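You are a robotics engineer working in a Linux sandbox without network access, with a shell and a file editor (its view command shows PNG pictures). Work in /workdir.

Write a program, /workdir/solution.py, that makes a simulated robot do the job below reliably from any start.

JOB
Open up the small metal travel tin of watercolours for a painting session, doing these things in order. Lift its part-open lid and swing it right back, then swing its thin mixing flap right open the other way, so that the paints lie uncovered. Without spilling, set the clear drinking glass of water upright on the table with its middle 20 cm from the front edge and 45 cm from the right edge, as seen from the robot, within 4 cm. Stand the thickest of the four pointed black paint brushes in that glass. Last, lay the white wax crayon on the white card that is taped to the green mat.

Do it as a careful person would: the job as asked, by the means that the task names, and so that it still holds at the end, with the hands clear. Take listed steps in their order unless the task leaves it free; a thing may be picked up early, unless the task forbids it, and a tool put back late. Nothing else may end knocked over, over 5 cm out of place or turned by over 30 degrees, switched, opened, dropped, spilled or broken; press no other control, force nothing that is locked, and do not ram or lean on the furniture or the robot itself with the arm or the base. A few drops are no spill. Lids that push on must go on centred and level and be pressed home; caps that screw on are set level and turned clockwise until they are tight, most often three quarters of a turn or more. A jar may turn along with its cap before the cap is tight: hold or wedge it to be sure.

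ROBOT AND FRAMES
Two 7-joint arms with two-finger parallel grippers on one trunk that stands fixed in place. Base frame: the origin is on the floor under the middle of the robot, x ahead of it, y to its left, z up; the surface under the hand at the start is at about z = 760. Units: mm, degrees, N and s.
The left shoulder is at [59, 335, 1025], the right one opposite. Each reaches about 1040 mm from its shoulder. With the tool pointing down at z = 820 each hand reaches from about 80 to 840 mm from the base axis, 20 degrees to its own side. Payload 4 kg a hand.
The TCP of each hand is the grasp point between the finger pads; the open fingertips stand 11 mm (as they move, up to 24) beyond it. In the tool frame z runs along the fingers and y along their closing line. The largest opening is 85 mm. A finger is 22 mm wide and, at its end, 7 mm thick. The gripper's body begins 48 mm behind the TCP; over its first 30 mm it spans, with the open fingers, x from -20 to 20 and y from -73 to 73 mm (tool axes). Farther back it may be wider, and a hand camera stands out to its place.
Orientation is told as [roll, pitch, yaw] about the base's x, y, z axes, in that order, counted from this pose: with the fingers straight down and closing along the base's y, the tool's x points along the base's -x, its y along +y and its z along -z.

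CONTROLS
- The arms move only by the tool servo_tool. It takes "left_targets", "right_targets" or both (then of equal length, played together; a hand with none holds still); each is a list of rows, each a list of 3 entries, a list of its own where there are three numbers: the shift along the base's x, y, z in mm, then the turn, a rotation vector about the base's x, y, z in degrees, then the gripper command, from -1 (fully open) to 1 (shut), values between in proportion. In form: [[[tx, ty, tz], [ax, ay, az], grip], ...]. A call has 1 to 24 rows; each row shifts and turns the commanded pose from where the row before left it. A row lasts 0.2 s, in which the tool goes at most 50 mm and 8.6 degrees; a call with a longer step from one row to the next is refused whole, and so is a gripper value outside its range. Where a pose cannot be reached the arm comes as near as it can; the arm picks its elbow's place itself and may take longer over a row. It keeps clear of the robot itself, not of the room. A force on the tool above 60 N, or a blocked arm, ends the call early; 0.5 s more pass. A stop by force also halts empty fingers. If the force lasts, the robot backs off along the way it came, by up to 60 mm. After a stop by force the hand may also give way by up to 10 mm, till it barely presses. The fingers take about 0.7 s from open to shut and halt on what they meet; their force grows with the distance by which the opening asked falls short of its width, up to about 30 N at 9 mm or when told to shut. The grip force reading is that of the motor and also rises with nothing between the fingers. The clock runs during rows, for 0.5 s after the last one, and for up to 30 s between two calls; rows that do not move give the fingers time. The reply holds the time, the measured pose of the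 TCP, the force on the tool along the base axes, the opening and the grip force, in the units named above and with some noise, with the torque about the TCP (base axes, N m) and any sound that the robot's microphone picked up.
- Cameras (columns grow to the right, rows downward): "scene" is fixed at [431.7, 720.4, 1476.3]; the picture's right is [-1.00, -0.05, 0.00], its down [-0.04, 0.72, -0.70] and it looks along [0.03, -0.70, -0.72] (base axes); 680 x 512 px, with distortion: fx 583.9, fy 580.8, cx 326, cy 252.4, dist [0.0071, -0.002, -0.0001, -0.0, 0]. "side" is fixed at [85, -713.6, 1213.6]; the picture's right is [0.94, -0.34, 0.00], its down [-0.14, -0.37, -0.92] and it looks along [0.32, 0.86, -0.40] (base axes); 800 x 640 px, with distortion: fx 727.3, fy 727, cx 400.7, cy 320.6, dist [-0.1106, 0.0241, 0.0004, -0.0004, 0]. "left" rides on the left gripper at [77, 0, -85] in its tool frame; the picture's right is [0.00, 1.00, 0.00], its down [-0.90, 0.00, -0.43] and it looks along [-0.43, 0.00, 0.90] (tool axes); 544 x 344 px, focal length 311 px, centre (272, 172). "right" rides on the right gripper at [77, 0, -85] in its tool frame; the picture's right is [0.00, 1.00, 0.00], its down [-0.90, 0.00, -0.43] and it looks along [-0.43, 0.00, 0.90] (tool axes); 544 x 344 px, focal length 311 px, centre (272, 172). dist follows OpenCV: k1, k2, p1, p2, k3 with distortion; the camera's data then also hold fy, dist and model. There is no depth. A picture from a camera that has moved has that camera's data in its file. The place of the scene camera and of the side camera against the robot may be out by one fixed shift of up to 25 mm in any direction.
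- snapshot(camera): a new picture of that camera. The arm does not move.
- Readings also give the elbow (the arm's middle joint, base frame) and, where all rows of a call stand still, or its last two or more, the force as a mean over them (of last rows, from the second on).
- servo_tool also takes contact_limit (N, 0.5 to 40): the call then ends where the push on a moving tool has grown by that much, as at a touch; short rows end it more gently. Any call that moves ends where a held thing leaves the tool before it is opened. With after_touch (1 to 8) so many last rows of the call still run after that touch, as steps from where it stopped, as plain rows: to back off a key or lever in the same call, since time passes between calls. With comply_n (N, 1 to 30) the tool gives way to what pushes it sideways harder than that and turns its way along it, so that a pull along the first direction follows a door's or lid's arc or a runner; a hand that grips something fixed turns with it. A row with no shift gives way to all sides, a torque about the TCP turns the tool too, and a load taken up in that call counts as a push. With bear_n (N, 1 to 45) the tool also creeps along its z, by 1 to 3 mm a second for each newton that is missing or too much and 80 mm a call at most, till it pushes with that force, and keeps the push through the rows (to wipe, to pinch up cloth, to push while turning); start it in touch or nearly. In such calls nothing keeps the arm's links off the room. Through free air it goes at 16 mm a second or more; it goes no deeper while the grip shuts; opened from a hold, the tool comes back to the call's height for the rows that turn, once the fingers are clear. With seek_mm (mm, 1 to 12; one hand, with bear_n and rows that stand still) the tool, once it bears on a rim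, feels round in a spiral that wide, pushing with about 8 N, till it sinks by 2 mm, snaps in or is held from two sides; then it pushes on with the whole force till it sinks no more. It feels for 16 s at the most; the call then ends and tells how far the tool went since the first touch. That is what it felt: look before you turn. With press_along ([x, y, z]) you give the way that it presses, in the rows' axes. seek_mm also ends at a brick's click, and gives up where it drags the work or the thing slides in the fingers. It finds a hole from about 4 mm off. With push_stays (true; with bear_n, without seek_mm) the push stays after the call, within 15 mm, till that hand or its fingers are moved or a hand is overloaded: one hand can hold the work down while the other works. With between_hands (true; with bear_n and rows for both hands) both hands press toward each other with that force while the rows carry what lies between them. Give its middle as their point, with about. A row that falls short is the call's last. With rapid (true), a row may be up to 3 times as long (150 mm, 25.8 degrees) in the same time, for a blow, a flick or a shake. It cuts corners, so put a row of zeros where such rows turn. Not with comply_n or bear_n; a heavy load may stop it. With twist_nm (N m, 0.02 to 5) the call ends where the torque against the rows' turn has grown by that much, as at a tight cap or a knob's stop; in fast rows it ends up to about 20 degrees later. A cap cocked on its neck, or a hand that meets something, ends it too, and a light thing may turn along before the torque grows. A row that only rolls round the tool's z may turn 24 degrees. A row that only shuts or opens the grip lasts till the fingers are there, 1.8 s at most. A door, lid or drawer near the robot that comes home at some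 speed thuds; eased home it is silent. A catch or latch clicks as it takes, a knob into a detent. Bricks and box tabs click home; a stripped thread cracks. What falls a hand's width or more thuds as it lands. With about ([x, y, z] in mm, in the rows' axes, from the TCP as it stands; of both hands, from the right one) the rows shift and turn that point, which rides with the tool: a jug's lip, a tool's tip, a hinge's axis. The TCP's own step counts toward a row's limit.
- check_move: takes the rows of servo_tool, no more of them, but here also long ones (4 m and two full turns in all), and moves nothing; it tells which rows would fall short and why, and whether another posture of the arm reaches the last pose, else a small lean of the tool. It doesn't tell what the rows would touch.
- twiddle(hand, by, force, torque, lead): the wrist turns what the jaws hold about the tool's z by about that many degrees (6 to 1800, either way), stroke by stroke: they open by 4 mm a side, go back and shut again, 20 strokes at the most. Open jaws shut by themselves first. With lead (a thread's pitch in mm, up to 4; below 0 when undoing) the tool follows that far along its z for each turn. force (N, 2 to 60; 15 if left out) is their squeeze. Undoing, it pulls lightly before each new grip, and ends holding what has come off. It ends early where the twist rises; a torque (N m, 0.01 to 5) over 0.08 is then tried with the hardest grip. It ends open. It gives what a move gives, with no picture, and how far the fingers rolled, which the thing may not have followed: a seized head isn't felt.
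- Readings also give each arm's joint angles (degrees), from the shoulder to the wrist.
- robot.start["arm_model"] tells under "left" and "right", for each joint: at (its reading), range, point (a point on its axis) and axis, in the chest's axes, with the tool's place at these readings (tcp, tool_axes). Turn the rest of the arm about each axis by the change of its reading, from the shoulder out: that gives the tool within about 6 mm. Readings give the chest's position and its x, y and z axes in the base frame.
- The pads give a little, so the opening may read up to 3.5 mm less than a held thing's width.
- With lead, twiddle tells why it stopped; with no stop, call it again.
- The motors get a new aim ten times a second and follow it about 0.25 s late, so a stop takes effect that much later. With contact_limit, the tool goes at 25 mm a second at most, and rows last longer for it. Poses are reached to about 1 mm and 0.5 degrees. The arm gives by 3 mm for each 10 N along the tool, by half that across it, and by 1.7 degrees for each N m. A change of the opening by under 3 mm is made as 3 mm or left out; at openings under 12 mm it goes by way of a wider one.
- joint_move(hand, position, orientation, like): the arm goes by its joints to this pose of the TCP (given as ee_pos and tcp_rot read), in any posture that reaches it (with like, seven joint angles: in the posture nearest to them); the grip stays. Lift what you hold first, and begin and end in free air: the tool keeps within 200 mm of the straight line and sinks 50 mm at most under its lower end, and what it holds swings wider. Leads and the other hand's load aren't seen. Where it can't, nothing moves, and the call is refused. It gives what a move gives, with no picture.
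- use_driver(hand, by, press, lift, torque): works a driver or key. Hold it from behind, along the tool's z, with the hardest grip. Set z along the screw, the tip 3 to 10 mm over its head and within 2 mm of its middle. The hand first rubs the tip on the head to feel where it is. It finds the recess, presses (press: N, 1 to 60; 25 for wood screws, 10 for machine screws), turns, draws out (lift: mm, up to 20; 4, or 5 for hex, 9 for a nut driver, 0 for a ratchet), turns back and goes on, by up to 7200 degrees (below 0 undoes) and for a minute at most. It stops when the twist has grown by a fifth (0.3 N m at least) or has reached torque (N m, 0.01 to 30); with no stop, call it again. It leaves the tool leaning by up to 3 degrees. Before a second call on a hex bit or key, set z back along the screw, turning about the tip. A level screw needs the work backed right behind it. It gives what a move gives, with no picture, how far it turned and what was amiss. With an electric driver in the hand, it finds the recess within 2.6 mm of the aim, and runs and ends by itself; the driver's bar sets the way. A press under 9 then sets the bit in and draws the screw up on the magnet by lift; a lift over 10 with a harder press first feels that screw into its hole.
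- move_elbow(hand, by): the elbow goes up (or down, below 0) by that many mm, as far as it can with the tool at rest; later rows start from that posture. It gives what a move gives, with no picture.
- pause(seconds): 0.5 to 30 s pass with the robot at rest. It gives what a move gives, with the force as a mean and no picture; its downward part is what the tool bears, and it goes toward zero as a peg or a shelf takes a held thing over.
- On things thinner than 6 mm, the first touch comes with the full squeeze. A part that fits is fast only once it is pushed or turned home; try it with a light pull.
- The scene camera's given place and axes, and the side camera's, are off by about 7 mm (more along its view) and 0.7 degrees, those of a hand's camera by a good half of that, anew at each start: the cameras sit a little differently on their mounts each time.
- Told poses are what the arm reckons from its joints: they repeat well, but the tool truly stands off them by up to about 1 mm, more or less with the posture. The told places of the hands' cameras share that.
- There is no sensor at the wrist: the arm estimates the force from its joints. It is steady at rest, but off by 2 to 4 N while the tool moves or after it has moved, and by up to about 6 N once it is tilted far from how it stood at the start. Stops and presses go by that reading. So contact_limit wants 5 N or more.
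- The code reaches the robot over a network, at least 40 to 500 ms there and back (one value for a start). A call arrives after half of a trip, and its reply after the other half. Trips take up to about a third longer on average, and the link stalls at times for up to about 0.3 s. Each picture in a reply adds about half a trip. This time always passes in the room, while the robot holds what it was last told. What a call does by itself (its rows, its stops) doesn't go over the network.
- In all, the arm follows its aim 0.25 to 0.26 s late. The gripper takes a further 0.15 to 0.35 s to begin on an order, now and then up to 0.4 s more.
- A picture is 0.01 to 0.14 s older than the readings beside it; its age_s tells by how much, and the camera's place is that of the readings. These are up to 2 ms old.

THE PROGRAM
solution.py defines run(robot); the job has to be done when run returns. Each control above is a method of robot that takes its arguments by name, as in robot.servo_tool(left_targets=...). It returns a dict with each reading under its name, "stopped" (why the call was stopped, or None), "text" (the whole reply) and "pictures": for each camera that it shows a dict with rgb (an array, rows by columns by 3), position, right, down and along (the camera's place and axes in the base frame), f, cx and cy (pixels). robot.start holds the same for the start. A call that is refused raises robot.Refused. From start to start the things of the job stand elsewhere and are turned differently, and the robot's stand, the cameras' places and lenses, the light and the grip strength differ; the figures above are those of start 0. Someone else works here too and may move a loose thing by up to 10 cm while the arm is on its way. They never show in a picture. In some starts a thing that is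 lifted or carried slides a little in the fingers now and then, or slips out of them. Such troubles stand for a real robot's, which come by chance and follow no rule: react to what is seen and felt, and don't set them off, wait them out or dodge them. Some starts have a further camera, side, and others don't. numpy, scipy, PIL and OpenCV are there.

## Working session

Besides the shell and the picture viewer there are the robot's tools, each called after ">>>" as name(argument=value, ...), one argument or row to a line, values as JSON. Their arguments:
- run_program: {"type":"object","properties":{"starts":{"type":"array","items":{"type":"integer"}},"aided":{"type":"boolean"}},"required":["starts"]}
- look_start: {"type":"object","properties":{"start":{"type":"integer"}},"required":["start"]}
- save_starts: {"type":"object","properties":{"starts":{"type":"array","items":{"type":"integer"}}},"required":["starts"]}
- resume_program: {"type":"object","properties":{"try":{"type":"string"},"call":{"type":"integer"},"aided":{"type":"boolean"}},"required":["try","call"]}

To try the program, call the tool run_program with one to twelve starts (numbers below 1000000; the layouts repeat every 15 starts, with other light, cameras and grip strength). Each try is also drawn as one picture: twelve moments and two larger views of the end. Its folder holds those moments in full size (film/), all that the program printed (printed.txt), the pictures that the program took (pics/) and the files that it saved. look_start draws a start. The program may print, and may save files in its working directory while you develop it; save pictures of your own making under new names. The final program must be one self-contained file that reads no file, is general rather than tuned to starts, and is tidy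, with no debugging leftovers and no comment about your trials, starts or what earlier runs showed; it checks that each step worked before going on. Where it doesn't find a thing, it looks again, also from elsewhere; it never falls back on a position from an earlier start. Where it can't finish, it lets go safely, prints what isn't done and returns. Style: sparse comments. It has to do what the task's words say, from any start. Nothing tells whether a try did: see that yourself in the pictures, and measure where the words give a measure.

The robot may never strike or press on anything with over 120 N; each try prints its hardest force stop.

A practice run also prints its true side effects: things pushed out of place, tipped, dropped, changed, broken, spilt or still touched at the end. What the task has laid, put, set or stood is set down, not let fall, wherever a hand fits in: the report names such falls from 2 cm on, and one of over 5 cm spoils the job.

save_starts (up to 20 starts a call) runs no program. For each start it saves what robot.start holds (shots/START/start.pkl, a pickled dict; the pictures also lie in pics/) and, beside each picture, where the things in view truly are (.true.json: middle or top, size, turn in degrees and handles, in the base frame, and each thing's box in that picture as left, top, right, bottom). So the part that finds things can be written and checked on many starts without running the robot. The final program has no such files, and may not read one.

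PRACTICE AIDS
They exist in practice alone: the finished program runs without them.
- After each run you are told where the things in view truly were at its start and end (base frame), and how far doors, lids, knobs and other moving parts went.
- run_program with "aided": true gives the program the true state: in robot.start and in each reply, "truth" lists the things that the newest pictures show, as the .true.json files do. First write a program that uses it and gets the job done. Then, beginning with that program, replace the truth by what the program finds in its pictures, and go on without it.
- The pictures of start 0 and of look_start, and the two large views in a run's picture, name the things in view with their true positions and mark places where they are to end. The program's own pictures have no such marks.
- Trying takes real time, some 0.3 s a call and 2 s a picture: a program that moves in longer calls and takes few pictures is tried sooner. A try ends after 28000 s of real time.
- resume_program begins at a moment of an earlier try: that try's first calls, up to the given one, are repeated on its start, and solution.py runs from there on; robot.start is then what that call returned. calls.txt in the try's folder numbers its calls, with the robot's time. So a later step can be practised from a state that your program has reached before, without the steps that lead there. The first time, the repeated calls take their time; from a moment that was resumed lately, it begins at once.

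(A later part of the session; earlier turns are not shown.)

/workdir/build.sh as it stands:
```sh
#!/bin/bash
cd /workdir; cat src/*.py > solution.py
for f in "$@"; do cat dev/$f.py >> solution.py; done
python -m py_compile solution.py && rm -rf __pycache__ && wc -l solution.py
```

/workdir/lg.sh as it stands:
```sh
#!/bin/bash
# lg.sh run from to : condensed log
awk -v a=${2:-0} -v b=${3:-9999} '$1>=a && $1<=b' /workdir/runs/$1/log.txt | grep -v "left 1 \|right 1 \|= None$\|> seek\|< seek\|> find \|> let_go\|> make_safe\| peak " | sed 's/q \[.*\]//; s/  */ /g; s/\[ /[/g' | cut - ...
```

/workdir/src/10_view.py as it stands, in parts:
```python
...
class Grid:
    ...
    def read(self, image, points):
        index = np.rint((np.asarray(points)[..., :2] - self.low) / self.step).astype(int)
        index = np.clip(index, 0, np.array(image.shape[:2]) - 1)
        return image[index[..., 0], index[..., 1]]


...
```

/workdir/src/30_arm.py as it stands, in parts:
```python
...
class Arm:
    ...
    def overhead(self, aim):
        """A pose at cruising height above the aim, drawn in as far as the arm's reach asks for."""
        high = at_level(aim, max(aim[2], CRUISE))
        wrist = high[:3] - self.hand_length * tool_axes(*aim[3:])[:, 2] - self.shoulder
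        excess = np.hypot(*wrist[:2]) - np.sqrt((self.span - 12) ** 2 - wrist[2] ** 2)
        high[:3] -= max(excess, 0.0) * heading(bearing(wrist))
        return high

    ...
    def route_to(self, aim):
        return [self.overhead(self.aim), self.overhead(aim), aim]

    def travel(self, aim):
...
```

>>> run_program(
  starts=[2,3,4,5,6,7],
)

```text
start 2: the program ran to its end; ended at 322 s after 208 calls; force stops 0; side effects: none; picture: runs/010_start2/film.png
truly, at the start (base frame, mm): watercolour tin lid middle [711.0, 11.0, 809.0], turned to 70.0 degrees (shut 0.0, open 180.0); mixing flap middle [649.0, 23.0, 804.0], turned to 85.0 degrees (shut 0.0, open 180.0); brush glass middle [481.0, -194.0, 806.0], turned -167.0 degrees; front of the craft table top [405.0, 200.0, 760.0], turned -90.0 degrees; thick paint brush middle [445.0, 244.0, 766.0], turned -8.0 degrees; brush glass top [481.0, -194.0, 772.0], turned -167.0 degrees; white wax crayon middle [459.0, 39.0, 764.0], turned -144.0 degrees; watercolour card middle [747.0, 246.0, 764.0], turned -76.0 degrees; bottom-edge tape strip middle [679.0, 230.0, 764.0], turned -76.0 degrees; crimson paint pan middle [673.0, 67.0, 766.0], turned -101.0 degrees; dark violet paint pan middle [669.0, 46.0, 766.0], turned -101.0 degrees; large craft mat middle [743.0, 237.0, 761.0], turned -88.0 degrees; left-edge tape strip middle [736.0, 299.0, 764.0], turned -167.0 degrees; orange pan of yellow paint middle [665.0, 27.0, 766.0], turned -101.0 degrees; small craft mat middle [749.0, 246.0, 762.0], turned -76.0 degrees; teal paint pan middle [707.0, 59.0, 766.0], turned -101.0 degrees
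truly, at the end (base frame, mm): watercolour tin lid middle [749.0, 3.0, 764.0], turned to 180.0 degrees (shut 0.0, open 180.0); mixing flap middle [618.0, 29.0, 771.0], turned to 180.0 degrees (shut 0.0, open 180.0); brush glass middle [472.0, -98.0, 806.0], turned -167.0 degrees; front of the craft table top [405.0, 200.0, 760.0], turned -90.0 degrees; thick paint brush middle [455.0, -130.0, 862.0], turned 61.0 degrees; brush glass top [472.0, -98.0, 772.0], turned -167.0 degrees; white wax crayon middle [746.0, 243.0, 768.0], turned -78.0 degrees; watercolour card middle [747.0, 246.0, 764.0], turned -76.0 degrees; colour swatch card middle [380.0, -400.0, 760.0], turned -90.0 degrees; roll of paper tape middle [595.0, -310.0, 766.0], turned -90.0 degrees; fine paint brush middle [672.0, 423.0, 763.0], turned 4.0 degrees; heat tool switch middle [719.0, -403.0, 815.0], slid to 0.0 (shut 0.0, open 12.0)
truly, parts that move: watercolour tin lid turns from 0 (shut) to 180 (open) degrees: 70 at the start, 70 to 180 on the way, 180 at the end; mixing flap turns from 0 (shut) to 180 (open) degrees: 85 at the start, 85 to 180 on the way, 180 at the end; heat tool switch slides from 0 (shut) to 12 (open) mm: 0 at the start, 0 to 0 on the way, 0 at the end
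163 Trouble: the brush isn't between the fingers
322 All done.

start 3: the program ran to its end; ended at 284 s after 188 calls; force stops 0; side effects: none; picture: runs/010_start3/film.png
truly, at the start (base frame, mm): watercolour tin lid middle [711.0, -39.0, 809.0], turned to 70.0 degrees (shut 0.0, open 180.0); mixing flap middle [649.0, -27.0, 804.0], turned to 85.0 degrees (shut 0.0, open 180.0); brush glass middle [447.0, -253.0, 806.0], turned 168.0 degrees; front of the craft table top [405.0, 150.0, 760.0], turned -90.0 degrees; thick paint brush middle [416.0, 183.0, 766.0], turned 152.0 degrees; brush glass top [447.0, -253.0, 772.0], turned 168.0 degrees; white wax crayon middle [445.0, 327.0, 764.0], turned 70.0 degrees; watercolour card middle [747.0, 196.0, 764.0], turned -76.0 degrees; brown paint pan middle [655.0, -77.0, 766.0], turned -101.0 degrees; dark indigo paint pan middle [658.0, -61.0, 766.0], turned -101.0 degrees; roll of paper tape middle [595.0, -360.0, 766.0], turned -90.0 degrees; pink paint pan middle [661.0, -45.0, 766.0], turned -101.0 degrees; dark green paint pan middle [690.0, -82.0, 766.0], turned -101.0 degrees; red paint pan middle [693.0, -62.0, 766.0], turned -101.0 degrees; orange pan of yellow paint middle [665.0, -23.0, 766.0], turned -101.0 degrees; watercolour tin middle [681.0, -33.0, 766.0], turned -101.0 degrees
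truly, at the end (base frame, mm): watercolour tin lid middle [749.0, -47.0, 764.0], turned to 180.0 degrees (shut 0.0, open 180.0); mixing flap middle [618.0, -21.0, 771.0], turned to 180.0 degrees (shut 0.0, open 180.0); brush glass middle [472.0, -150.0, 806.0], turned 168.0 degrees; front of the craft table top [405.0, 150.0, 760.0], turned -90.0 degrees; thick paint brush middle [453.0, -182.0, 862.0], turned 57.0 degrees; white wax crayon middle [746.0, 194.0, 768.0], turned 102.0 degrees; watercolour card middle [747.0, 196.0, 764.0], turned -76.0 degrees; colour swatch card middle [380.0, -450.0, 760.0], turned -90.0 degrees; roll of paper tape middle [595.0, -360.0, 766.0], turned -90.0 degrees; practice card middle [660.0, 540.0, 760.0], turned -86.0 degrees
truly, parts that move: watercolour tin lid turns from 0 (shut) to 180 (open) degrees: 70 at the start, 70 to 180 on the way, 180 at the end; mixing flap turns from 0 (shut) to 180 (open) degrees: 85 at the start, 85 to 180 on the way, 180 at the end
284 All done.

start 4: the program ran to its end; ended at 320 s after 209 calls; force stops 0; side effects: none; picture: runs/010_start4/film.png
truly, at the start (base frame, mm): watercolour tin lid middle [761.0, 11.0, 809.0], turned to 70.0 degrees (shut 0.0, open 180.0); mixing flap middle [699.0, 23.0, 804.0], turned to 85.0 degrees (shut 0.0, open 180.0); brush glass middle [552.0, -455.0, 806.0], turned -23.0 degrees; front of the craft table top [455.0, 200.0, 760.0], turned -90.0 degrees; thick paint brush middle [415.0, -140.0, 766.0], turned -86.0 degrees; brush glass top [552.0, -455.0, 772.0], turned -23.0 degrees; white wax crayon middle [346.0, 308.0, 764.0], turned -111.0 degrees; watercolour card middle [797.0, 246.0, 764.0], turned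 -76.0 degrees; colour swatch card middle [430.0, -400.0, 760.0], turned -90.0 degrees; roll of paper tape middle [645.0, -310.0, 766.0], turned -90.0 degrees; heat tool switch middle [769.0, -403.0, 815.0], slid to 0.0 (shut 0.0, open 12.0); craft heat tool middle [750.0, -400.0, 786.0], turned 170.0 degrees; brown paint pan middle [705.0, -27.0, 766.0], turned -101.0 degrees
truly, at the end (base frame, mm): watercolour tin lid middle [799.0, 3.0, 764.0], turned to 180.0 degrees (shut 0.0, open 180.0); mixing flap middle [668.0, 29.0, 771.0], turned to 180.0 degrees (shut 0.0, open 180.0); brush glass middle [521.0, -97.0, 806.0], turned -27.0 degrees; front of the craft table top [455.0, 200.0, 760.0], turned -90.0 degrees; thick paint brush middle [507.0, -131.0, 862.0], turned 64.0 degrees; brush glass top [521.0, -97.0, 772.0], turned -27.0 degrees; white wax crayon middle [796.0, 248.0, 768.0], turned -77.0 degrees; watercolour card middle [797.0, 246.0, 764.0], turned -76.0 degrees; colour swatch card middle [430.0, -400.0, 760.0], turned -90.0 degrees; roll of paper tape middle [645.0, -310.0, 766.0], turned -90.0 degrees
truly, parts that move: watercolour tin lid turns from 0 (shut) to 180 (open) degrees: 70 at the start, 70 to 180 on the way, 180 at the end; mixing flap turns from 0 (shut) to 180 (open) degrees: 85 at the start, 85 to 180 on the way, 180 at the end; heat tool switch slides from 0 (shut) to 12 (open) mm: 0 at the start, 0 to 0 on the way, 0 at the end
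320 All done.

start 5: the program ran to its end; ended at 323 s after 237 calls; force stops 0; side effects: none; picture: runs/010_start5/film.png
truly, at the start (base frame, mm): watercolour tin lid middle [761.0, -39.0, 809.0], turned to 70.0 degrees (shut 0.0, open 180.0); mixing flap middle [699.0, -27.0, 804.0], turned to 85.0 degrees (shut 0.0, open 180.0); brush glass middle [531.0, -209.0, 806.0], turned -5.0 degrees; front of the craft table top [455.0, 150.0, 760.0], turned -90.0 degrees; thick paint brush middle [376.0, -151.0, 766.0], turned 116.0 degrees; brush glass top [531.0, -209.0, 772.0], turned -5.0 degrees; white wax crayon middle [580.0, 58.0, 764.0], turned -150.0 degrees; watercolour card middle [797.0, 196.0, 764.0], turned -76.0 degrees; bottom-edge tape strip middle [729.0, 180.0, 764.0], turned -76.0 degrees; roll of paper tape middle [645.0, -360.0, 766.0], turned -90.0 degrees; colour swatch card middle [430.0, -450.0, 760.0], turned -90.0 degrees; crimson paint pan middle [723.0, 17.0, 766.0], turned -101.0 degrees; dark violet paint pan middle [719.0, -4.0, 766.0], turned -101.0 degrees; orange pan of yellow paint middle [715.0, -23.0, 766.0], turned -101.0 degrees; large craft mat middle [793.0, 187.0, 761.0], turned -88.0 degrees; left-edge tape strip middle [786.0, 249.0, 764.0], turned -167.0 degrees
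truly, at the end (base frame, mm): watercolour tin lid middle [799.0, -47.0, 764.0], turned to 180.0 degrees (shut 0.0, open 180.0); mixing flap middle [668.0, -21.0, 771.0], turned to 180.0 degrees (shut 0.0, open 180.0); brush glass middle [520.0, -149.0, 806.0], turned -4.0 degrees; front of the craft table top [455.0, 150.0, 760.0], turned -90.0 degrees; thick paint brush middle [503.0, -182.0, 862.0], turned 60.0 degrees; brush glass top [520.0, -149.0, 772.0], turned -4.0 degrees; white wax crayon middle [793.0, 196.0, 768.0], turned -76.0 degrees; watercolour card middle [797.0, 196.0, 764.0], turned -76.0 degrees; colour swatch card middle [430.0, -450.0, 760.0], turned -90.0 degrees; roll of paper tape middle [645.0, -360.0, 766.0], turned -90.0 degrees
truly, parts that move: watercolour tin lid turns from 0 (shut) to 180 (open) degrees: 70 at the start, 70 to 180 on the way, 180 at the end; mixing flap turns from 0 (shut) to 180 (open) degrees: 85 at the start, 85 to 180 on the way, 180 at the end; heat tool switch slides from 0 (shut) to 12 (open) mm: 0 at the start, 0 to 0 on the way, 0 at the end
167 Trouble: the brush isn't between the fingers
227 Trouble: the left arm fell short
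232 Trouble: the left arm fell short
237 Trouble: the left arm fell short
323 All done.

start 6: the program ran to its end; ended at 259 s after 187 calls; force stops 0; side effects: none; picture: runs/010_start6/film.png
truly, at the start (base frame, mm): watercolour tin lid middle [661.0, 11.0, 809.0], turned to 70.0 degrees (shut 0.0, open 180.0); mixing flap middle [599.0, 23.0, 804.0], turned to 85.0 degrees (shut 0.0, open 180.0); brush glass middle [374.0, -257.0, 806.0], turned -16.0 degrees; front of the craft table top [355.0, 200.0, 760.0], turned -90.0 degrees; thick paint brush middle [324.0, 50.0, 766.0], turned -51.0 degrees; brush glass top [374.0, -257.0, 772.0], turned -16.0 degrees; white wax crayon middle [381.0, 369.0, 764.0], turned 0.0 degrees; watercolour card middle [697.0, 246.0, 764.0], turned -76.0 degrees; roll of paper tape middle [545.0, -310.0, 766.0], turned -90.0 degrees; bottom-edge tape strip middle [629.0, 230.0, 764.0], turned -76.0 degrees; craft heat tool middle [650.0, -400.0, 786.0], turned 170.0 degrees; brown paint pan middle [605.0, -27.0, 766.0], turned -101.0 degrees; dark green paint pan middle [640.0, -32.0, 766.0], turned -101.0 degrees; dark indigo paint pan middle [608.0, -11.0, 766.0], turned -101.0 degrees; colour swatch card middle [330.0, -400.0, 760.0], turned -90.0 degrees; crimson paint pan middle [623.0, 67.0, 766.0], turned -101.0 degrees
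truly, at the end (base frame, mm): watercolour tin lid middle [699.0, 3.0, 764.0], turned to 180.0 degrees (shut 0.0, open 180.0); mixing flap middle [568.0, 29.0, 771.0], turned to 180.0 degrees (shut 0.0, open 180.0); brush glass middle [423.0, -98.0, 806.0], turned -16.0 degrees; front of the craft table top [355.0, 200.0, 760.0], turned -90.0 degrees; thick paint brush middle [404.0, -129.0, 862.0], turned 56.0 degrees; brush glass top [423.0, -98.0, 772.0], turned -16.0 degrees; white wax crayon middle [694.0, 242.0, 768.0], turned -75.0 degrees; watercolour card middle [697.0, 246.0, 764.0], turned -76.0 degrees; colour swatch card middle [330.0, -400.0, 760.0], turned -90.0 degrees; roll of paper tape middle [545.0, -310.0, 766.0], turned -90.0 degrees; fine paint brush middle [622.0, 423.0, 763.0], turned 4.0 degrees; craft heat tool middle [650.0, -400.0, 786.0], turned 170.0 degrees; thin paint brush middle [642.0, 415.0, 764.0], turned 7.0 degrees; medium paint brush middle [651.0, 434.0, 765.0], turned 0.0 degrees; practice card middle [610.0, 590.0, 760.0], turned -86.0 degrees; narrow brush towel middle [662.0, 428.0, 760.0], its own corners [[546.0, 466.0, 760.0], [548.0, 386.0, 760.0], [777.0, 391.0, 762.0], [775.0, 470.0, 761.0]], 100% lying open
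truly, parts that move: watercolour tin lid turns from 0 (shut) to 180 (open) degrees: 70 at the start, 70 to 180 on the way, 180 at the end; mixing flap turns from 0 (shut) to 180 (open) degrees: 85 at the start, 85 to 180 on the way, 180 at the end; heat tool switch slides from 0 (shut) to 12 (open) mm: 0 at the start, 0 to 0 on the way, 0 at the end
259 All done.

start 7: the program ran to its end; ended at 286 s after 184 calls; force stops 0; side effects: none; picture: runs/010_start7/film.png
truly, at the start (base frame, mm): watercolour tin lid middle [711.0, 11.0, 809.0], turned to 70.0 degrees (shut 0.0, open 180.0); mixing flap middle [649.0, 23.0, 804.0], turned to 85.0 degrees (shut 0.0, open 180.0); brush glass middle [387.0, -134.0, 806.0], turned -159.0 degrees; front of the craft table top [405.0, 200.0, 760.0], turned -90.0 degrees; thick paint brush middle [459.0, 194.0, 766.0], turned -125.0 degrees; brush glass top [387.0, -134.0, 772.0], turned -159.0 degrees; white wax crayon middle [507.0, 328.0, 764.0], turned 171.0 degrees; watercolour card middle [747.0, 246.0, 764.0], turned -76.0 degrees; bottom-edge tape strip middle [679.0, 230.0, 764.0], turned -76.0 degrees; crimson paint pan middle [673.0, 67.0, 766.0], turned -101.0 degrees; dark violet paint pan middle [669.0, 46.0, 766.0], turned -101.0 degrees; left-edge tape strip middle [736.0, 299.0, 764.0], turned -167.0 degrees; large craft mat middle [743.0, 237.0, 761.0], turned -88.0 degrees; small craft mat middle [749.0, 246.0, 762.0], turned -76.0 degrees; orange pan of yellow paint middle [665.0, 27.0, 766.0], turned -101.0 degrees; fine paint brush middle [672.0, 423.0, 763.0], turned 4.0 degrees
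truly, at the end (base frame, mm): watercolour tin lid middle [749.0, 3.0, 764.0], turned to 180.0 degrees (shut 0.0, open 180.0); mixing flap middle [618.0, 29.0, 771.0], turned to 180.0 degrees (shut 0.0, open 180.0); brush glass middle [471.0, -97.0, 806.0], turned -161.0 degrees; front of the craft table top [405.0, 200.0, 760.0], turned -90.0 degrees; thick paint brush middle [454.0, -129.0, 862.0], turned 61.0 degrees; brush glass top [471.0, -97.0, 772.0], turned -161.0 degrees; white wax crayon middle [748.0, 243.0, 768.0], turned 103.0 degrees; watercolour card middle [747.0, 246.0, 764.0], turned -76.0 degrees; colour swatch card middle [380.0, -400.0, 760.0], turned -90.0 degrees; roll of paper tape middle [595.0, -310.0, 766.0], turned -90.0 degrees; fine paint brush middle [672.0, 423.0, 763.0], turned 4.0 degrees; heat tool switch middle [719.0, -403.0, 815.0], slid to 0.0 (shut 0.0, open 12.0)
truly, parts that move: watercolour tin lid turns from 0 (shut) to 180 (open) degrees: 70 at the start, 70 to 180 on the way, 180 at the end; mixing flap turns from 0 (shut) to 180 (open) degrees: 85 at the start, 85 to 180 on the way, 180 at the end; heat tool switch slides from 0 (shut) to 12 (open) mm: 0 at the start, 0 to 0 on the way, 0 at the end
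286 All done.
```

```bash
cd /workdir && ./lg.sh 010_start5 160 250 | grep -v "pic\|rim_near"; grep "left" runs/010_start5/log.txt | awk '$1>215 && $1<245' | cut -c1-150; grep -h "spots" runs/010_*/log.txt | cut -c1-100
```

```text
 160.7 left 19 [387.3 -77.2 1009.6 250.1 0.2 0.1] F [-0.4 -2.2 1.9] w 85.1 
 164.2 left 7 [387.4 -77. 811.3 250.1 0.2 0.1] F [-0.8 -1.1 0.3] w 29.9 
 166.0 left 6 [387.1 -75.8 786. 250.1 -0.3 0. ] F [0.6 -2.3 1.4] w 29.9 
 166.7 < lies_at (brush . (396.4 -50.3 70.2)) = False
 166.7 ! stand_brush Trouble("the brush isn't between the fingers")
 166.7 PRINT Trouble: the brush isn't between the fingers
 170.8 left 10 [386.6 -76. 1010.3 250.1 -0.3 0. ] F [0.6 -1.9 -1.4] w 40.0 
 172.3 > stand_brush (.)
 172.3 > find_glass (. left)
 176.6 left 19 [492. -118.8 1006.5 133.5 22. -0.1] F [1.2 -3.3 0.9] w 40.0 
 178.7 < find_glass = ([519.6 -148.9 760. ] .)
 178.7 spots [(39, 24)]
 180.6 left 6 [370.3 -18.8 1006.9 130.9 22. 0.1] F [-0.6 -1.9 0.2] w 85.1 
 181.3 refine brush (0.01 (392.1 -49.0 71.8))
 181.3 search brush ((0.03 (313.8 14.4 449.6)) (0.02 (327.7 -227.2 89.0)) (0.02 (327.7 -231.6 89.0)))
 181.3 search brush ((0.10 (208.6 -52.6 83.0)) (0.10 (206.3 -10.3 277.6)) (0.07 (189.9 -114.0 286.0)))
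 185.2 left 5 [377.3 94.9 1009.9 142.9 18.7 -0.1] F [0.2 -2.9 0.3] w 85.1 
 185.9 refine brush (0.01 (394.1 -44.9 72.2))
 185.9 search brush ((0.05 (329.6 -209.3 100.2)) (0.05 (327.0 -169.2 98.6)) (0.05 (327.0 -183.6 98.6)))
 185.9 search brush ((0.85 (433.2 34.6 71.0)) (0.30 (209.9 15.7 82.0)) (0.19 (201.6 18.6 320.4)))
 189.1 left 4 [402.4 60. 1007.3 141.2 21.8 0.2] F [1.1 -1.1 -1.2] w 85.1 
 189.9 refine brush (0.83 (433.6 35.0 71.0))
 189.9 < find = (433.6 35.0 71.0)
 189.9 < can_go (left [402.4 60.2 1010. 141.2 21.9 0.2] [424.5 8.5 1010. 251. 0. 0. ] [424.5 8.5 786.1 251. 0. 0. ]) = True
 194.2 left 18 [424.7 9.3 1009.7 251.1 0.1 0. ] F [0. -0.5 -1.4] w 85.1 
 197.6 left 7 [424. 8.8 810.5 251.1 0.1 0. ] F [0.5 -2.1 1.3] w 29.7 
 199.2 left 5 [424.1 7.8 785.7 251.1 -0.2 -0.1] F [1.1 -2.7 0.2] w 29.7 
 199.9 < lies_at (brush . (433.6 35.0 71.0)) = True
 202.7 left 4 [424.3 7.9 816.2 251.1 0.1 0. ] F [1.2 -3.3 -0.4] w 10.8 
 202.7 > insert_brush (. left (brush -28 180 0 30))
 208.1 left 24 [496.8 -190.5 1024.9 240.1 -61.9 0.6] F [-1.5 -0.6 -1.9] w 10.8 
 208.1 > watch (. [519.6 -148.9 892. ] 315.5)
 211.2 right 13 [623.7 -251.2 1084.1 -224.3 -10.1 0.3] F [-0.8 -0.4 0.6] w 85.1 
 215.2 right 13 [377.4 -450.1 1100.6 -150.5 0. -0.1] F [-1. 1.5 -0.6] w 85.1 
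 215.2 < watch = .
 215.2 > brush_in_hand (left . [0. 0. 20.6])
 215.2 spots [(22, 76)]
 215.2 < brush_in_hand = ([137. 0. 19.4] -0.50)
 217.6 left 9 [505.4 -179.5 947.3 241. -62.5 -0.5] F [-0.5 -0.3 -1. ] w 10.8 
 221.3 left 15 [504.9 -180.8 896.5 239.9 -54.5 0.6] F [-2. 0.5 0.3] w 10.8 
 224.2 left 6 [532.2 -131.6 937.1 239.9 -54.4 0.7] F [-1.8 -1.3 -2.2] w 29.9 
 225.3 left 3 [531.9 -131.5 1024.8 239.9 -54.3 0.7] F [-2.1 -0.2 -1.7] w 29.9 
 225.3 < stand_brush = False
 225.3 > stand_brush (.)
 225.3 > find_glass (. left)
 227.1 left 20 [524.8 -129.3 1021.8 220.8 -40.9 0.4] F [1. -0.5 -1.3] w 29.7 
 227.1 ! find_glass Trouble('the left arm fell short')
 227.1 ! stand_brush Trouble('the left arm fell short')
 227.1 PRINT Trouble: the left arm fell short
 230.7 > stand_brush (.)
 230.7 > find_glass (. left)
 232.0 left 17 [510.2 -121.5 1020.8 214.7 -36.3 0.2] F [-0.2 -1. -2. ] w 39.6 
 232.0 ! find_glass Trouble('the left arm fell short')
 232.0 ! stand_brush Trouble('the left arm fell short')
 232.0 PRINT Trouble: the left arm fell short
 235.5 > stand_brush (.)
 235.5 > find_glass (. left)
 237.2 left 16 [493.1 -112.7 1017.3 201.7 -26.6 1. ] F [-1.2 -1.3 -1.1] w 49.5 
 237.2 ! find_glass Trouble('the left arm fell short')
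 237.2 ! stand_brush Trouble('the left arm fell short')
 237.2 PRINT Trouble: the left arm fell short
 240.6 > stand_brush (.)
 240.6 > find_glass (. left)
 244.0 left 14 [491.5 -119. 1005.8 133.5 21.9 0. ] F [-0.6 -1.3 0. ] w 59.6 
 246.1 < find_glass = ([519.6 -148.9 760. ] .)
 246.1 spots [(19, 36), (39, 23), (48, 11)]
 246.1 < stand_brush = True
 246.1 > lay_crayon (.)
 246.1 > find_card (. left)
 249.5 left 13 [758.2 200.8 1006.3 168.9 22. 0. ] F [2.6 -2.1 -0.5] w 85.1 
 215.2    > brush_in_hand (left . [ 0.   0.  20.6])
 217.6       left 9 [ 505.4 -179.5  947.3  241.   -62.5   -0.5] F [-0.5 -0.3 -1. ] w 10.8 q [ 11  64 -35  57 -34  68 -74] 
 221.3       left 15 [ 504.9 -180.8  896.5  239.9  -54.5    0.6] F [-2.   0.5  0.3] w 10.8 q [ 14  64 -30  58 -30  64 -75] 
 222.4       left 1 [ 504.8 -181.2  896.3  239.9  -54.5    0.6] F [-2.1 -0.9 -2.3] w 29.9 q [ 14  64 -30  58 -30  64 -75] 
 224.2       left 6 [ 532.2 -131.6  937.1  239.9  -54.4    0.7] F [-1.8 -1.3 -2.2] w 29.9 q [  9  61 -31  55 -28  71 -76] 
 225.3       left 3 [ 531.9 -131.5 1024.8  239.9  -54.3    0.7] F [-2.1 -0.2 -1.7] w 29.9 q [ 11  56 -31  49 -29  79 -84] 
 225.3   > find_glass (. left)
 227.1       left 20 [ 524.8 -129.3 1021.8  220.8  -40.9    0.4] F [ 1.  -0.5 -1.3] w 29.7 q [ 27  70 -25   3 -18 115 -85] 
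 227.1   ! find_glass  Trouble('the left arm fell short')
 227.1  ! stand_brush  Trouble('the left arm fell short')
 227.1  PRINT Trouble: the left arm fell short
 228.2      left 1 [ 524.9 -129.  1021.6  220.8  -40.9    0.3] F [ 1.3 -0.5 -1.1] w 40.0 q [ 27  70 -25   3 -18 115 -85] 
 229.2      left 1 [ 511.2 -121.6 1022.2  220.8  -40.9    0.3] F [-0.3 -0.8 -2. ] w 39.6 q [ 23  62 -25  22 -18 105 -81] 
 230.7   > find_glass (. left)
 232.0       left 17 [ 510.2 -121.5 1020.8  214.7  -36.3    0.2] F [-0.2 -1.  -2. ] w 39.6 q [ 29  69 -23   3 -14 118 -80] 
 232.0   ! find_glass  Trouble('the left arm fell short')
 232.0  ! stand_brush  Trouble('the left arm fell short')
 232.0  PRINT Trouble: the left arm fell short
 233.1      left 1 [ 510.1 -121.4 1020.8  214.7  -36.3    0.2] F [-0.2 -0.9 -1.8] w 49.5 q [ 29  69 -23   3 -14 118 -80] 
 234.1      left 1 [ 496.9 -113.9 1020.6  214.8  -36.3    0.2] F [-0.7 -0.9 -1.5] w 49.5 q [ 25  61 -23  22 -14 107 -77] 
 235.5   > find_glass (. left)
 237.2       left 16 [ 493.1 -112.7 1017.3  201.7  -26.6    1. ] F [-1.2 -1.3 -1.1] w 49.5 q [ 31  65 -34  10   6 116 -69] 
 237.2   ! find_glass  Trouble('the left arm fell short')
 237.2  ! stand_brush  Trouble('the left arm fell short')
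 237.2  PRINT Trouble: the left arm fell short
 238.3      left 1 [ 492.9 -112.9 1017.3  201.7  -26.6    1. ] F [-0.8 -1.1 -1. ] w 59.6 q [ 32  65 -34  10   6 116 -69] 
 239.1      left 1 [ 482.8 -106.4 1018.   201.6  -26.6    1. ] F [-0.3 -0.4  0.1] w 59.6 q [ 28  60 -35  21   5 110 -70] 
 240.6   > find_glass (. left)
 244.0       left 14 [ 491.5 -119.  1005.8  133.5   21.9    0. ] F [-0.6 -1.3  0. ] w 59.6 q [ 24  34 -38  77  29  54 -19] 
 150.1   spots [(39, 24)]
 176.4   spots [(37, 26)]
 213.6     spots [(19, 73)]
 231.8   spots [(20, 40), (38, 23), (48, 11)]
 310.7   spots [(20, 39), (39, 22), (49, 11)]
 139.8   spots [(40, 34)]
 181.6     spots [(19, 65)]
 199.8   spots [(19, 44), (41, 30), (50, 15)]
 273.6   spots [(18, 44), (41, 30), (50, 15)]
 142.7   spots [(38, 22)]
 181.3   spots [(39, 24), (41, 10)]
 216.1     spots [(20, 69)]
 233.5   spots [(20, 44), (39, 24), (49, 15)]
 308.9   spots [(18, 43), (39, 24), (49, 16)]
 125.9   spots [(39, 22)]
 153.6   spots [(39, 25), (41, 10)]
 178.7   spots [(39, 24)]
 215.2     spots [(22, 76)]
 246.1   spots [(19, 36), (39, 23), (48, 11)]
 312.9   spots [(20, 42), (39, 27), (47, 12), (41, 10)]
 137.1   spots []
 168.2     spots [(19, 58)]
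 184.8   spots [(19, 38), (48, 11)]
 249.5   spots [(20, 39), (48, 12)]
 145.5   spots [(40, 23)]
 182.6     spots [(21, 66)]
 200.7   spots [(19, 40), (42, 24), (51, 11)]
 274.8   spots [(19, 43), (40, 25), (51, 11)]
```

```bash
cd /workdir && python - <<'E'
p='src/30_arm.py';s=open(p).read()
s=s.replace('''        return [self.overhead(self.aim), self.overhead(aim), aim]
''','''        first, last = self.overhead(self.aim), self.overhead(aim)
        steps = np.linspace(first, last, 2 + int(np.linalg.norm((last - first)[3:]) / 28))
        return [*map(self.overhead, steps), aim]
''')
open(p,'w').write(s)
E
./build.sh wrap
```

```text
1344 solution.py
```

>>> run_program(
  starts=[8,9,10,11,12,13,14],
)

```text
start 8: the program ran to its end; ended at 293 s after 200 calls; force stops 0; side effects: none; picture: runs/011_start8/film.png
truly, at the start (base frame, mm): watercolour tin lid middle [711.0, 61.0, 809.0], turned to 70.0 degrees (shut 0.0, open 180.0); mixing flap middle [649.0, 73.0, 804.0], turned to 85.0 degrees (shut 0.0, open 180.0); brush glass middle [525.0, -78.0, 806.0], turned -96.0 degrees; front of the craft table top [405.0, 250.0, 760.0], turned -90.0 degrees; thick paint brush middle [395.0, 99.0, 766.0], turned 131.0 degrees; brush glass top [525.0, -78.0, 772.0], turned -96.0 degrees; white wax crayon middle [485.0, 452.0, 764.0], turned 90.0 degrees; watercolour card middle [747.0, 296.0, 764.0], turned -76.0 degrees; bottom-edge tape strip middle [679.0, 280.0, 764.0], turned -76.0 degrees; crimson paint pan middle [673.0, 117.0, 766.0], turned -101.0 degrees; dark violet paint pan middle [669.0, 96.0, 766.0], turned -101.0 degrees; orange pan of yellow paint middle [665.0, 77.0, 766.0], turned -101.0 degrees; pink paint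 pan middle [661.0, 55.0, 766.0], turned -101.0 degrees; teal paint pan middle [707.0, 109.0, 766.0], turned -101.0 degrees; large craft mat middle [743.0, 287.0, 761.0], turned -88.0 degrees; watercolour tin middle [681.0, 67.0, 766.0], turned -101.0 degrees
truly, at the end (base frame, mm): watercolour tin lid middle [749.0, 53.0, 764.0], turned to 180.0 degrees (shut 0.0, open 180.0); mixing flap middle [618.0, 79.0, 771.0], turned to 180.0 degrees (shut 0.0, open 180.0); brush glass middle [472.0, -48.0, 806.0], turned -97.0 degrees; front of the craft table top [405.0, 250.0, 760.0], turned -90.0 degrees; thick paint brush middle [456.0, -81.0, 862.0], turned 63.0 degrees; brush glass top [472.0, -48.0, 772.0], turned -97.0 degrees; white wax crayon middle [746.0, 294.0, 768.0], turned 104.0 degrees; watercolour card middle [747.0, 296.0, 764.0], turned -76.0 degrees; colour swatch card middle [380.0, -350.0, 760.0], turned -90.0 degrees; roll of paper tape middle [595.0, -260.0, 766.0], turned -90.0 degrees; fine paint brush middle [672.0, 473.0, 763.0], turned 4.0 degrees
truly, parts that move: watercolour tin lid turns from 0 (shut) to 180 (open) degrees: 70 at the start, 70 to 180 on the way, 180 at the end; mixing flap turns from 0 (shut) to 180 (open) degrees: 85 at the start, 85 to 180 on the way, 180 at the end; heat tool switch slides from 0 (shut) to 12 (open) mm: 0 at the start, 0 to 0 on the way, 0 at the end
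293 All done.

start 9: the program ran to its end; ended at 337 s after 186 calls; force stops 0; side effects: none; picture: runs/011_start9/film.png
truly, at the start (base frame, mm): watercolour tin lid middle [661.0, 11.0, 809.0], turned to 70.0 degrees (shut 0.0, open 180.0); mixing flap middle [599.0, 23.0, 804.0], turned to 85.0 degrees (shut 0.0, open 180.0); brush glass middle [392.0, -166.0, 806.0], turned -62.0 degrees; front of the craft table top [355.0, 200.0, 760.0], turned -90.0 degrees; thick paint brush middle [462.0, 190.0, 766.0], turned 178.0 degrees; brush glass top [392.0, -166.0, 772.0], turned -62.0 degrees; white wax crayon middle [423.0, 428.0, 764.0], turned 80.0 degrees; watercolour card middle [697.0, 246.0, 764.0], turned -76.0 degrees; bottom-edge tape strip middle [629.0, 230.0, 764.0], turned -76.0 degrees; left-edge tape strip middle [686.0, 299.0, 764.0], turned -166.0 degrees; large craft mat middle [693.0, 237.0, 761.0], turned -88.0 degrees; small craft mat middle [699.0, 246.0, 762.0], turned -76.0 degrees; brown paint pan middle [605.0, -27.0, 766.0], turned -101.0 degrees; crimson paint pan middle [623.0, 67.0, 766.0], turned -101.0 degrees; fine paint brush middle [622.0, 424.0, 763.0], turned 4.0 degrees; dark indigo paint pan middle [608.0, -11.0, 766.0], turned -101.0 degrees
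truly, at the end (base frame, mm): watercolour tin lid middle [699.0, 4.0, 764.0], turned to 180.0 degrees (shut 0.0, open 180.0); mixing flap middle [568.0, 29.0, 771.0], turned to 180.0 degrees (shut 0.0, open 180.0); brush glass middle [423.0, -99.0, 806.0], turned -62.0 degrees; front of the craft table top [355.0, 200.0, 760.0], turned -90.0 degrees; thick paint brush middle [403.0, -130.0, 862.0], turned 57.0 degrees; brush glass top [423.0, -99.0, 772.0], turned -62.0 degrees; white wax crayon middle [696.0, 242.0, 768.0], turned 102.0 degrees; watercolour card middle [697.0, 246.0, 764.0], turned -76.0 degrees; colour swatch card middle [330.0, -400.0, 760.0], turned -90.0 degrees; roll of paper tape middle [545.0, -310.0, 766.0], turned -90.0 degrees; fine paint brush middle [622.0, 424.0, 763.0], turned 4.0 degrees; thin paint brush middle [642.0, 415.0, 764.0], turned 7.0 degrees; medium paint brush middle [651.0, 434.0, 765.0], turned 0.0 degrees; practice card middle [610.0, 590.0, 760.0], turned -86.0 degrees; narrow brush towel middle [661.0, 428.0, 760.0], its own corners [[546.0, 466.0, 760.0], [548.0, 386.0, 760.0], [777.0, 391.0, 762.0], [775.0, 470.0, 761.0]], 100% lying open
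truly, parts that move: watercolour tin lid turns from 0 (shut) to 180 (open) degrees: 70 at the start, 70 to 180 on the way, 180 at the end; mixing flap turns from 0 (shut) to 180 (open) degrees: 85 at the start, 85 to 180 on the way, 180 at the end; heat tool switch slides from 0 (shut) to 12 (open) mm: 0 at the start, 0 to 0 on the way, 0 at the end
337 All done.

start 10: the program ran to its end; ended at 465 s after 343 calls; force stops 0; side effects: none; picture: runs/011_start10/film.png
truly, at the start (base frame, mm): watercolour tin lid middle [661.0, -39.0, 809.0], turned to 70.0 degrees (shut 0.0, open 180.0); mixing flap middle [599.0, -27.0, 804.0], turned to 85.0 degrees (shut 0.0, open 180.0); brush glass middle [456.0, -475.0, 806.0], turned -70.0 degrees; front of the craft table top [355.0, 150.0, 760.0], turned -90.0 degrees; thick paint brush middle [440.0, 139.0, 766.0], turned -5.0 degrees; brush glass top [456.0, -475.0, 772.0], turned -70.0 degrees; white wax crayon middle [291.0, 155.0, 764.0], turned 80.0 degrees; watercolour card middle [697.0, 196.0, 764.0], turned -76.0 degrees; bottom-edge tape strip middle [629.0, 180.0, 764.0], turned -76.0 degrees; crimson paint pan middle [623.0, 17.0, 766.0], turned -101.0 degrees; dark violet paint pan middle [619.0, -4.0, 766.0], turned -101.0 degrees; roll of paper tape middle [545.0, -360.0, 766.0], turned -90.0 degrees; orange pan of yellow paint middle [615.0, -23.0, 766.0], turned -101.0 degrees; pink paint pan middle [611.0, -45.0, 766.0], turned -101.0 degrees; teal paint pan middle [657.0, 9.0, 766.0], turned -101.0 degrees; dark indigo paint pan middle [608.0, -61.0, 766.0], turned -101.0 degrees
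truly, at the end (base frame, mm): watercolour tin lid middle [699.0, -47.0, 764.0], turned to 180.0 degrees (shut 0.0, open 180.0); mixing flap middle [568.0, -21.0, 771.0], turned to 180.0 degrees (shut 0.0, open 180.0); brush glass middle [422.0, -149.0, 806.0], turned -70.0 degrees; front of the craft table top [355.0, 150.0, 760.0], turned -90.0 degrees; thick paint brush middle [402.0, -180.0, 862.0], turned 54.0 degrees; brush glass top [422.0, -149.0, 772.0], turned -70.0 degrees; white wax crayon middle [696.0, 192.0, 768.0], turned 103.0 degrees; watercolour card middle [697.0, 196.0, 764.0], turned -76.0 degrees; colour swatch card middle [330.0, -450.0, 760.0], turned -90.0 degrees; roll of paper tape middle [545.0, -360.0, 766.0], turned -90.0 degrees; heat tool switch middle [669.0, -453.0, 815.0], slid to 0.0 (shut 0.0, open 12.0); fine paint brush middle [622.0, 373.0, 763.0], turned 4.0 degrees; practice card middle [610.0, 540.0, 760.0], turned -86.0 degrees; craft heat tool middle [650.0, -450.0, 786.0], turned 170.0 degrees; thin paint brush middle [642.0, 365.0, 764.0], turned 7.0 degrees; medium paint brush middle [651.0, 384.0, 765.0], turned 0.0 degrees
truly, parts that move: watercolour tin lid turns from 0 (shut) to 180 (open) degrees: 70 at the start, 70 to 180 on the way, 180 at the end; mixing flap turns from 0 (shut) to 180 (open) degrees: 85 at the start, 85 to 180 on the way, 180 at the end; heat tool switch slides from 0 (shut) to 12 (open) mm: 0 at the start, 0 to 0 on the way, 0 at the end
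112 Trouble: the glass has slid in the fingers
238 Trouble: stopped in row 10 (left hand): the held thing left the tool; the commanded pose i
276 Trouble: stopped in row 8 (left hand): the held thing left the tool; the commanded pose is
310 Trouble: stopped in row 5 (left hand): the held thing left the tool; the commanded pose is
344 Trouble: stopped in row 8 (left hand): the held thing left the tool; the commanded pose is
377 Trouble: stopped in row 3 (left hand): the held thing left the tool; the commanded pose is
465 All done.

start 11: the program ran to its end; ended at 348 s after 211 calls; force stops 0; side effects: none; picture: runs/011_start11/film.png
truly, at the start (base frame, mm): watercolour tin lid middle [711.0, -39.0, 809.0], turned to 70.0 degrees (shut 0.0, open 180.0); mixing flap middle [649.0, -27.0, 804.0], turned to 85.0 degrees (shut 0.0, open 180.0); brush glass middle [429.0, -176.0, 806.0], turned -16.0 degrees; front of the craft table top [405.0, 150.0, 760.0], turned -90.0 degrees; thick paint brush middle [474.0, 101.0, 766.0], turned -90.0 degrees; brush glass top [429.0, -176.0, 772.0], turned -16.0 degrees; white wax crayon middle [454.0, 286.0, 764.0], turned -159.0 degrees; watercolour card middle [747.0, 196.0, 764.0], turned -76.0 degrees; bottom-edge tape strip middle [679.0, 180.0, 764.0], turned -76.0 degrees; roll of paper tape middle [595.0, -360.0, 766.0], turned -90.0 degrees; crimson paint pan middle [673.0, 17.0, 766.0], turned -101.0 degrees; dark violet paint pan middle [669.0, -4.0, 766.0], turned -101.0 degrees; large craft mat middle [743.0, 187.0, 761.0], turned -88.0 degrees; left-edge tape strip middle [736.0, 249.0, 764.0], turned -167.0 degrees; small craft mat middle [749.0, 196.0, 762.0], turned -76.0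 degrees; orange pan of yellow paint middle [665.0, -23.0, 766.0], turned -101.0 degrees
truly, at the end (base frame, mm): watercolour tin lid middle [749.0, -47.0, 764.0], turned to 180.0 degrees (shut 0.0, open 180.0); mixing flap middle [618.0, -21.0, 771.0], turned to 180.0 degrees (shut 0.0, open 180.0); brush glass middle [472.0, -150.0, 806.0], turned -16.0 degrees; front of the craft table top [405.0, 150.0, 760.0], turned -90.0 degrees; thick paint brush middle [454.0, -182.0, 862.0], turned 57.0 degrees; brush glass top [472.0, -150.0, 772.0], turned -16.0 degrees; white wax crayon middle [745.0, 196.0, 768.0], turned -77.0 degrees; watercolour card middle [747.0, 196.0, 764.0], turned -76.0 degrees; colour swatch card middle [380.0, -450.0, 760.0], turned -90.0 degrees; roll of paper tape middle [595.0, -360.0, 766.0], turned -90.0 degrees; heat tool switch middle [719.0, -453.0, 815.0], slid to 0.0 (shut 0.0, open 12.0)
truly, parts that move: watercolour tin lid turns from 0 (shut) to 180 (open) degrees: 70 at the start, 70 to 180 on the way, 180 at the end; mixing flap turns from 0 (shut) to 180 (open) degrees: 85 at the start, 85 to 180 on the way, 180 at the end; heat tool switch slides from 0 (shut) to 12 (open) mm: 0 at the start, 0 to 0 on the way, 0 at the end
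178 Trouble: stopped in row 11 (left hand): the held thing left the tool; the commanded pose i
348 All done.

start 12: the program ran to its end; ended at 357 s after 209 calls; force stops 0; side effects: none; picture: runs/011_start12/film.png
truly, at the start (base frame, mm): watercolour tin lid middle [661.0, 11.0, 809.0], turned to 70.0 degrees (shut 0.0, open 180.0); mixing flap middle [599.0, 23.0, 804.0], turned to 85.0 degrees (shut 0.0, open 180.0); brush glass middle [359.0, -92.0, 806.0], turned -108.0 degrees; front of the craft table top [355.0, 200.0, 760.0], turned -90.0 degrees; thick paint brush middle [340.0, 38.0, 766.0], turned 170.0 degrees; brush glass top [359.0, -92.0, 772.0], turned -108.0 degrees; white wax crayon middle [416.0, 324.0, 764.0], turned -163.0 degrees; watercolour card middle [697.0, 246.0, 764.0], turned -76.0 degrees; roll of paper tape middle [545.0, -310.0, 766.0], turned -90.0 degrees; bottom-edge tape strip middle [629.0, 230.0, 764.0], turned -76.0 degrees; left-edge tape strip middle [686.0, 299.0, 764.0], turned -166.0 degrees; heat tool switch middle [669.0, -403.0, 815.0], slid to 0.0 (shut 0.0, open 12.0); fine paint brush middle [622.0, 424.0, 763.0], turned 4.0 degrees; large craft mat middle [693.0, 237.0, 761.0], turned -88.0 degrees; small craft mat middle [699.0, 246.0, 762.0], turned -76.0 degrees; thin paint brush middle [642.0, 415.0, 764.0], turned 7.0 degrees
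truly, at the end (base frame, mm): watercolour tin lid middle [699.0, 4.0, 764.0], turned to 180.0 degrees (shut 0.0, open 180.0); mixing flap middle [568.0, 29.0, 771.0], turned to 180.0 degrees (shut 0.0, open 180.0); brush glass middle [422.0, -99.0, 806.0], turned -108.0 degrees; front of the craft table top [355.0, 200.0, 760.0], turned -90.0 degrees; thick paint brush middle [403.0, -130.0, 862.0], turned 55.0 degrees; brush glass top [422.0, -99.0, 772.0], turned -108.0 degrees; white wax crayon middle [697.0, 246.0, 768.0], turned -76.0 degrees; watercolour card middle [697.0, 246.0, 764.0], turned -76.0 degrees; colour swatch card middle [330.0, -400.0, 760.0], turned -90.0 degrees; roll of paper tape middle [545.0, -310.0, 766.0], turned -90.0 degrees; heat tool switch middle [669.0, -403.0, 815.0], slid to 0.0 (shut 0.0, open 12.0); fine paint brush middle [622.0, 424.0, 763.0], turned 4.0 degrees; craft heat tool middle [650.0, -400.0, 786.0], turned 170.0 degrees; thin paint brush middle [642.0, 415.0, 764.0], turned 7.0 degrees; medium paint brush middle [651.0, 434.0, 765.0], turned 0.0 degrees; practice card middle [610.0, 590.0, 760.0], turned -86.0 degrees
truly, parts that move: watercolour tin lid turns from 0 (shut) to 180 (open) degrees: 70 at the start, 70 to 180 on the way, 180 at the end; mixing flap turns from 0 (shut) to 180 (open) degrees: 85 at the start, 85 to 180 on the way, 180 at the end; heat tool switch slides from 0 (shut) to 12 (open) mm: 0 at the start, 0 to 0 on the way, 0 at the end
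184 Trouble: the brush isn't between the fingers
357 All done.

start 13: the program ran to its end; ended at 297 s after 204 calls; force stops 0; side effects: none; picture: runs/011_start13/film.png
truly, at the start (base frame, mm): watercolour tin lid middle [711.0, -39.0, 809.0], turned to 70.0 degrees (shut 0.0, open 180.0); mixing flap middle [649.0, -27.0, 804.0], turned to 85.0 degrees (shut 0.0, open 180.0); brush glass middle [338.0, -225.0, 806.0], turned -1.0 degrees; front of the craft table top [405.0, 150.0, 760.0], turned -90.0 degrees; thick paint brush middle [396.0, -4.0, 766.0], turned -83.0 degrees; brush glass top [338.0, -225.0, 772.0], turned -1.0 degrees; white wax crayon middle [458.0, 178.0, 764.0], turned 113.0 degrees; watercolour card middle [747.0, 196.0, 764.0], turned -76.0 degrees; bottom-edge tape strip middle [679.0, 180.0, 764.0], turned -76.0 degrees; crimson paint pan middle [673.0, 17.0, 766.0], turned -101.0 degrees; dark violet paint pan middle [669.0, -4.0, 766.0], turned -101.0 degrees; orange pan of yellow paint middle [665.0, -23.0, 766.0], turned -101.0 degrees; teal paint pan middle [707.0, 9.0, 766.0], turned -101.0 degrees; large craft mat middle [743.0, 187.0, 761.0], turned -88.0 degrees; pink paint pan middle [661.0, -45.0, 766.0], turned -101.0 degrees; small craft mat middle [749.0, 196.0, 762.0], turned -76.0 degrees
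truly, at the end (base frame, mm): watercolour tin lid middle [749.0, -47.0, 764.0], turned to 180.0 degrees (shut 0.0, open 180.0); mixing flap middle [618.0, -21.0, 771.0], turned to 180.0 degrees (shut 0.0, open 180.0); brush glass middle [471.0, -148.0, 806.0], turned 0.0 degrees; front of the craft table top [405.0, 150.0, 760.0], turned -90.0 degrees; thick paint brush middle [451.0, -178.0, 862.0], turned 57.0 degrees; brush glass top [471.0, -148.0, 772.0], turned 0.0 degrees; white wax crayon middle [747.0, 193.0, 768.0], turned 103.0 degrees; watercolour card middle [748.0, 196.0, 764.0], turned -76.0 degrees; colour swatch card middle [380.0, -450.0, 760.0], turned -90.0 degrees; roll of paper tape middle [595.0, -360.0, 766.0], turned -90.0 degrees; practice card middle [660.0, 540.0, 760.0], turned -86.0 degrees; fine paint brush middle [672.0, 373.0, 763.0], turned 4.0 degrees
truly, parts that move: watercolour tin lid turns from 0 (shut) to 180 (open) degrees: 70 at the start, 70 to 180 on the way, 180 at the end; mixing flap turns from 0 (shut) to 180 (open) degrees: 85 at the start, 85 to 180 on the way, 180 at the end
205 Trouble: the crayon isn't between the fingers
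297 All done.

start 14: the program ran to its end; ended at 289 s after 182 calls; force stops 0; side effects: none; picture: runs/011_start14/film.png
truly, at the start (base frame, mm): watercolour tin lid middle [711.0, 11.0, 809.0], turned to 70.0 degrees (shut 0.0, open 180.0); mixing flap middle [649.0, 23.0, 804.0], turned to 85.0 degrees (shut 0.0, open 180.0); brush glass middle [511.0, -93.0, 806.0], turned -94.0 degrees; front of the craft table top [405.0, 200.0, 760.0], turned -90.0 degrees; thick paint brush middle [303.0, 79.0, 766.0], turned 98.0 degrees; brush glass top [511.0, -93.0, 772.0], turned -94.0 degrees; white wax crayon middle [463.0, 221.0, 764.0], turned 48.0 degrees; watercolour card middle [747.0, 246.0, 764.0], turned -76.0 degrees; roll of paper tape middle [595.0, -310.0, 766.0], turned -90.0 degrees; bottom-edge tape strip middle [679.0, 230.0, 764.0], turned -76.0 degrees; crimson paint pan middle [673.0, 67.0, 766.0], turned -101.0 degrees; colour swatch card middle [380.0, -400.0, 760.0], turned -90.0 degrees; dark violet paint pan middle [669.0, 46.0, 766.0], turned -101.0 degrees; orange pan of yellow paint middle [665.0, 27.0, 766.0], turned -101.0 degrees; large craft mat middle [743.0, 237.0, 761.0], turned -88.0 degrees; left-edge tape strip middle [736.0, 299.0, 764.0], turned -167.0 degrees
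truly, at the end (base frame, mm): watercolour tin lid middle [749.0, 3.0, 764.0], turned to 180.0 degrees (shut 0.0, open 180.0); mixing flap middle [618.0, 29.0, 771.0], turned to 180.0 degrees (shut 0.0, open 180.0); brush glass middle [471.0, -96.0, 806.0], turned -94.0 degrees; front of the craft table top [405.0, 200.0, 760.0], turned -90.0 degrees; thick paint brush middle [453.0, -128.0, 862.0], turned 60.0 degrees; brush glass top [471.0, -96.0, 772.0], turned -94.0 degrees; white wax crayon middle [746.0, 245.0, 768.0], turned 104.0 degrees; watercolour card middle [747.0, 246.0, 764.0], turned -76.0 degrees; colour swatch card middle [380.0, -400.0, 760.0], turned -90.0 degrees; roll of paper tape middle [595.0, -310.0, 766.0], turned -90.0 degrees; fine paint brush middle [672.0, 423.0, 763.0], turned 4.0 degrees; heat tool switch middle [719.0, -403.0, 815.0], slid to 0.0 (shut 0.0, open 12.0)
truly, parts that move: watercolour tin lid turns from 0 (shut) to 180 (open) degrees: 70 at the start, 70 to 180 on the way, 180 at the end; mixing flap turns from 0 (shut) to 180 (open) degrees: 85 at the start, 85 to 180 on the way, 180 at the end; heat tool switch slides from 0 (shut) to 12 (open) mm: 0 at the start, 0 to 0 on the way, 0 at the end
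289 All done.
```

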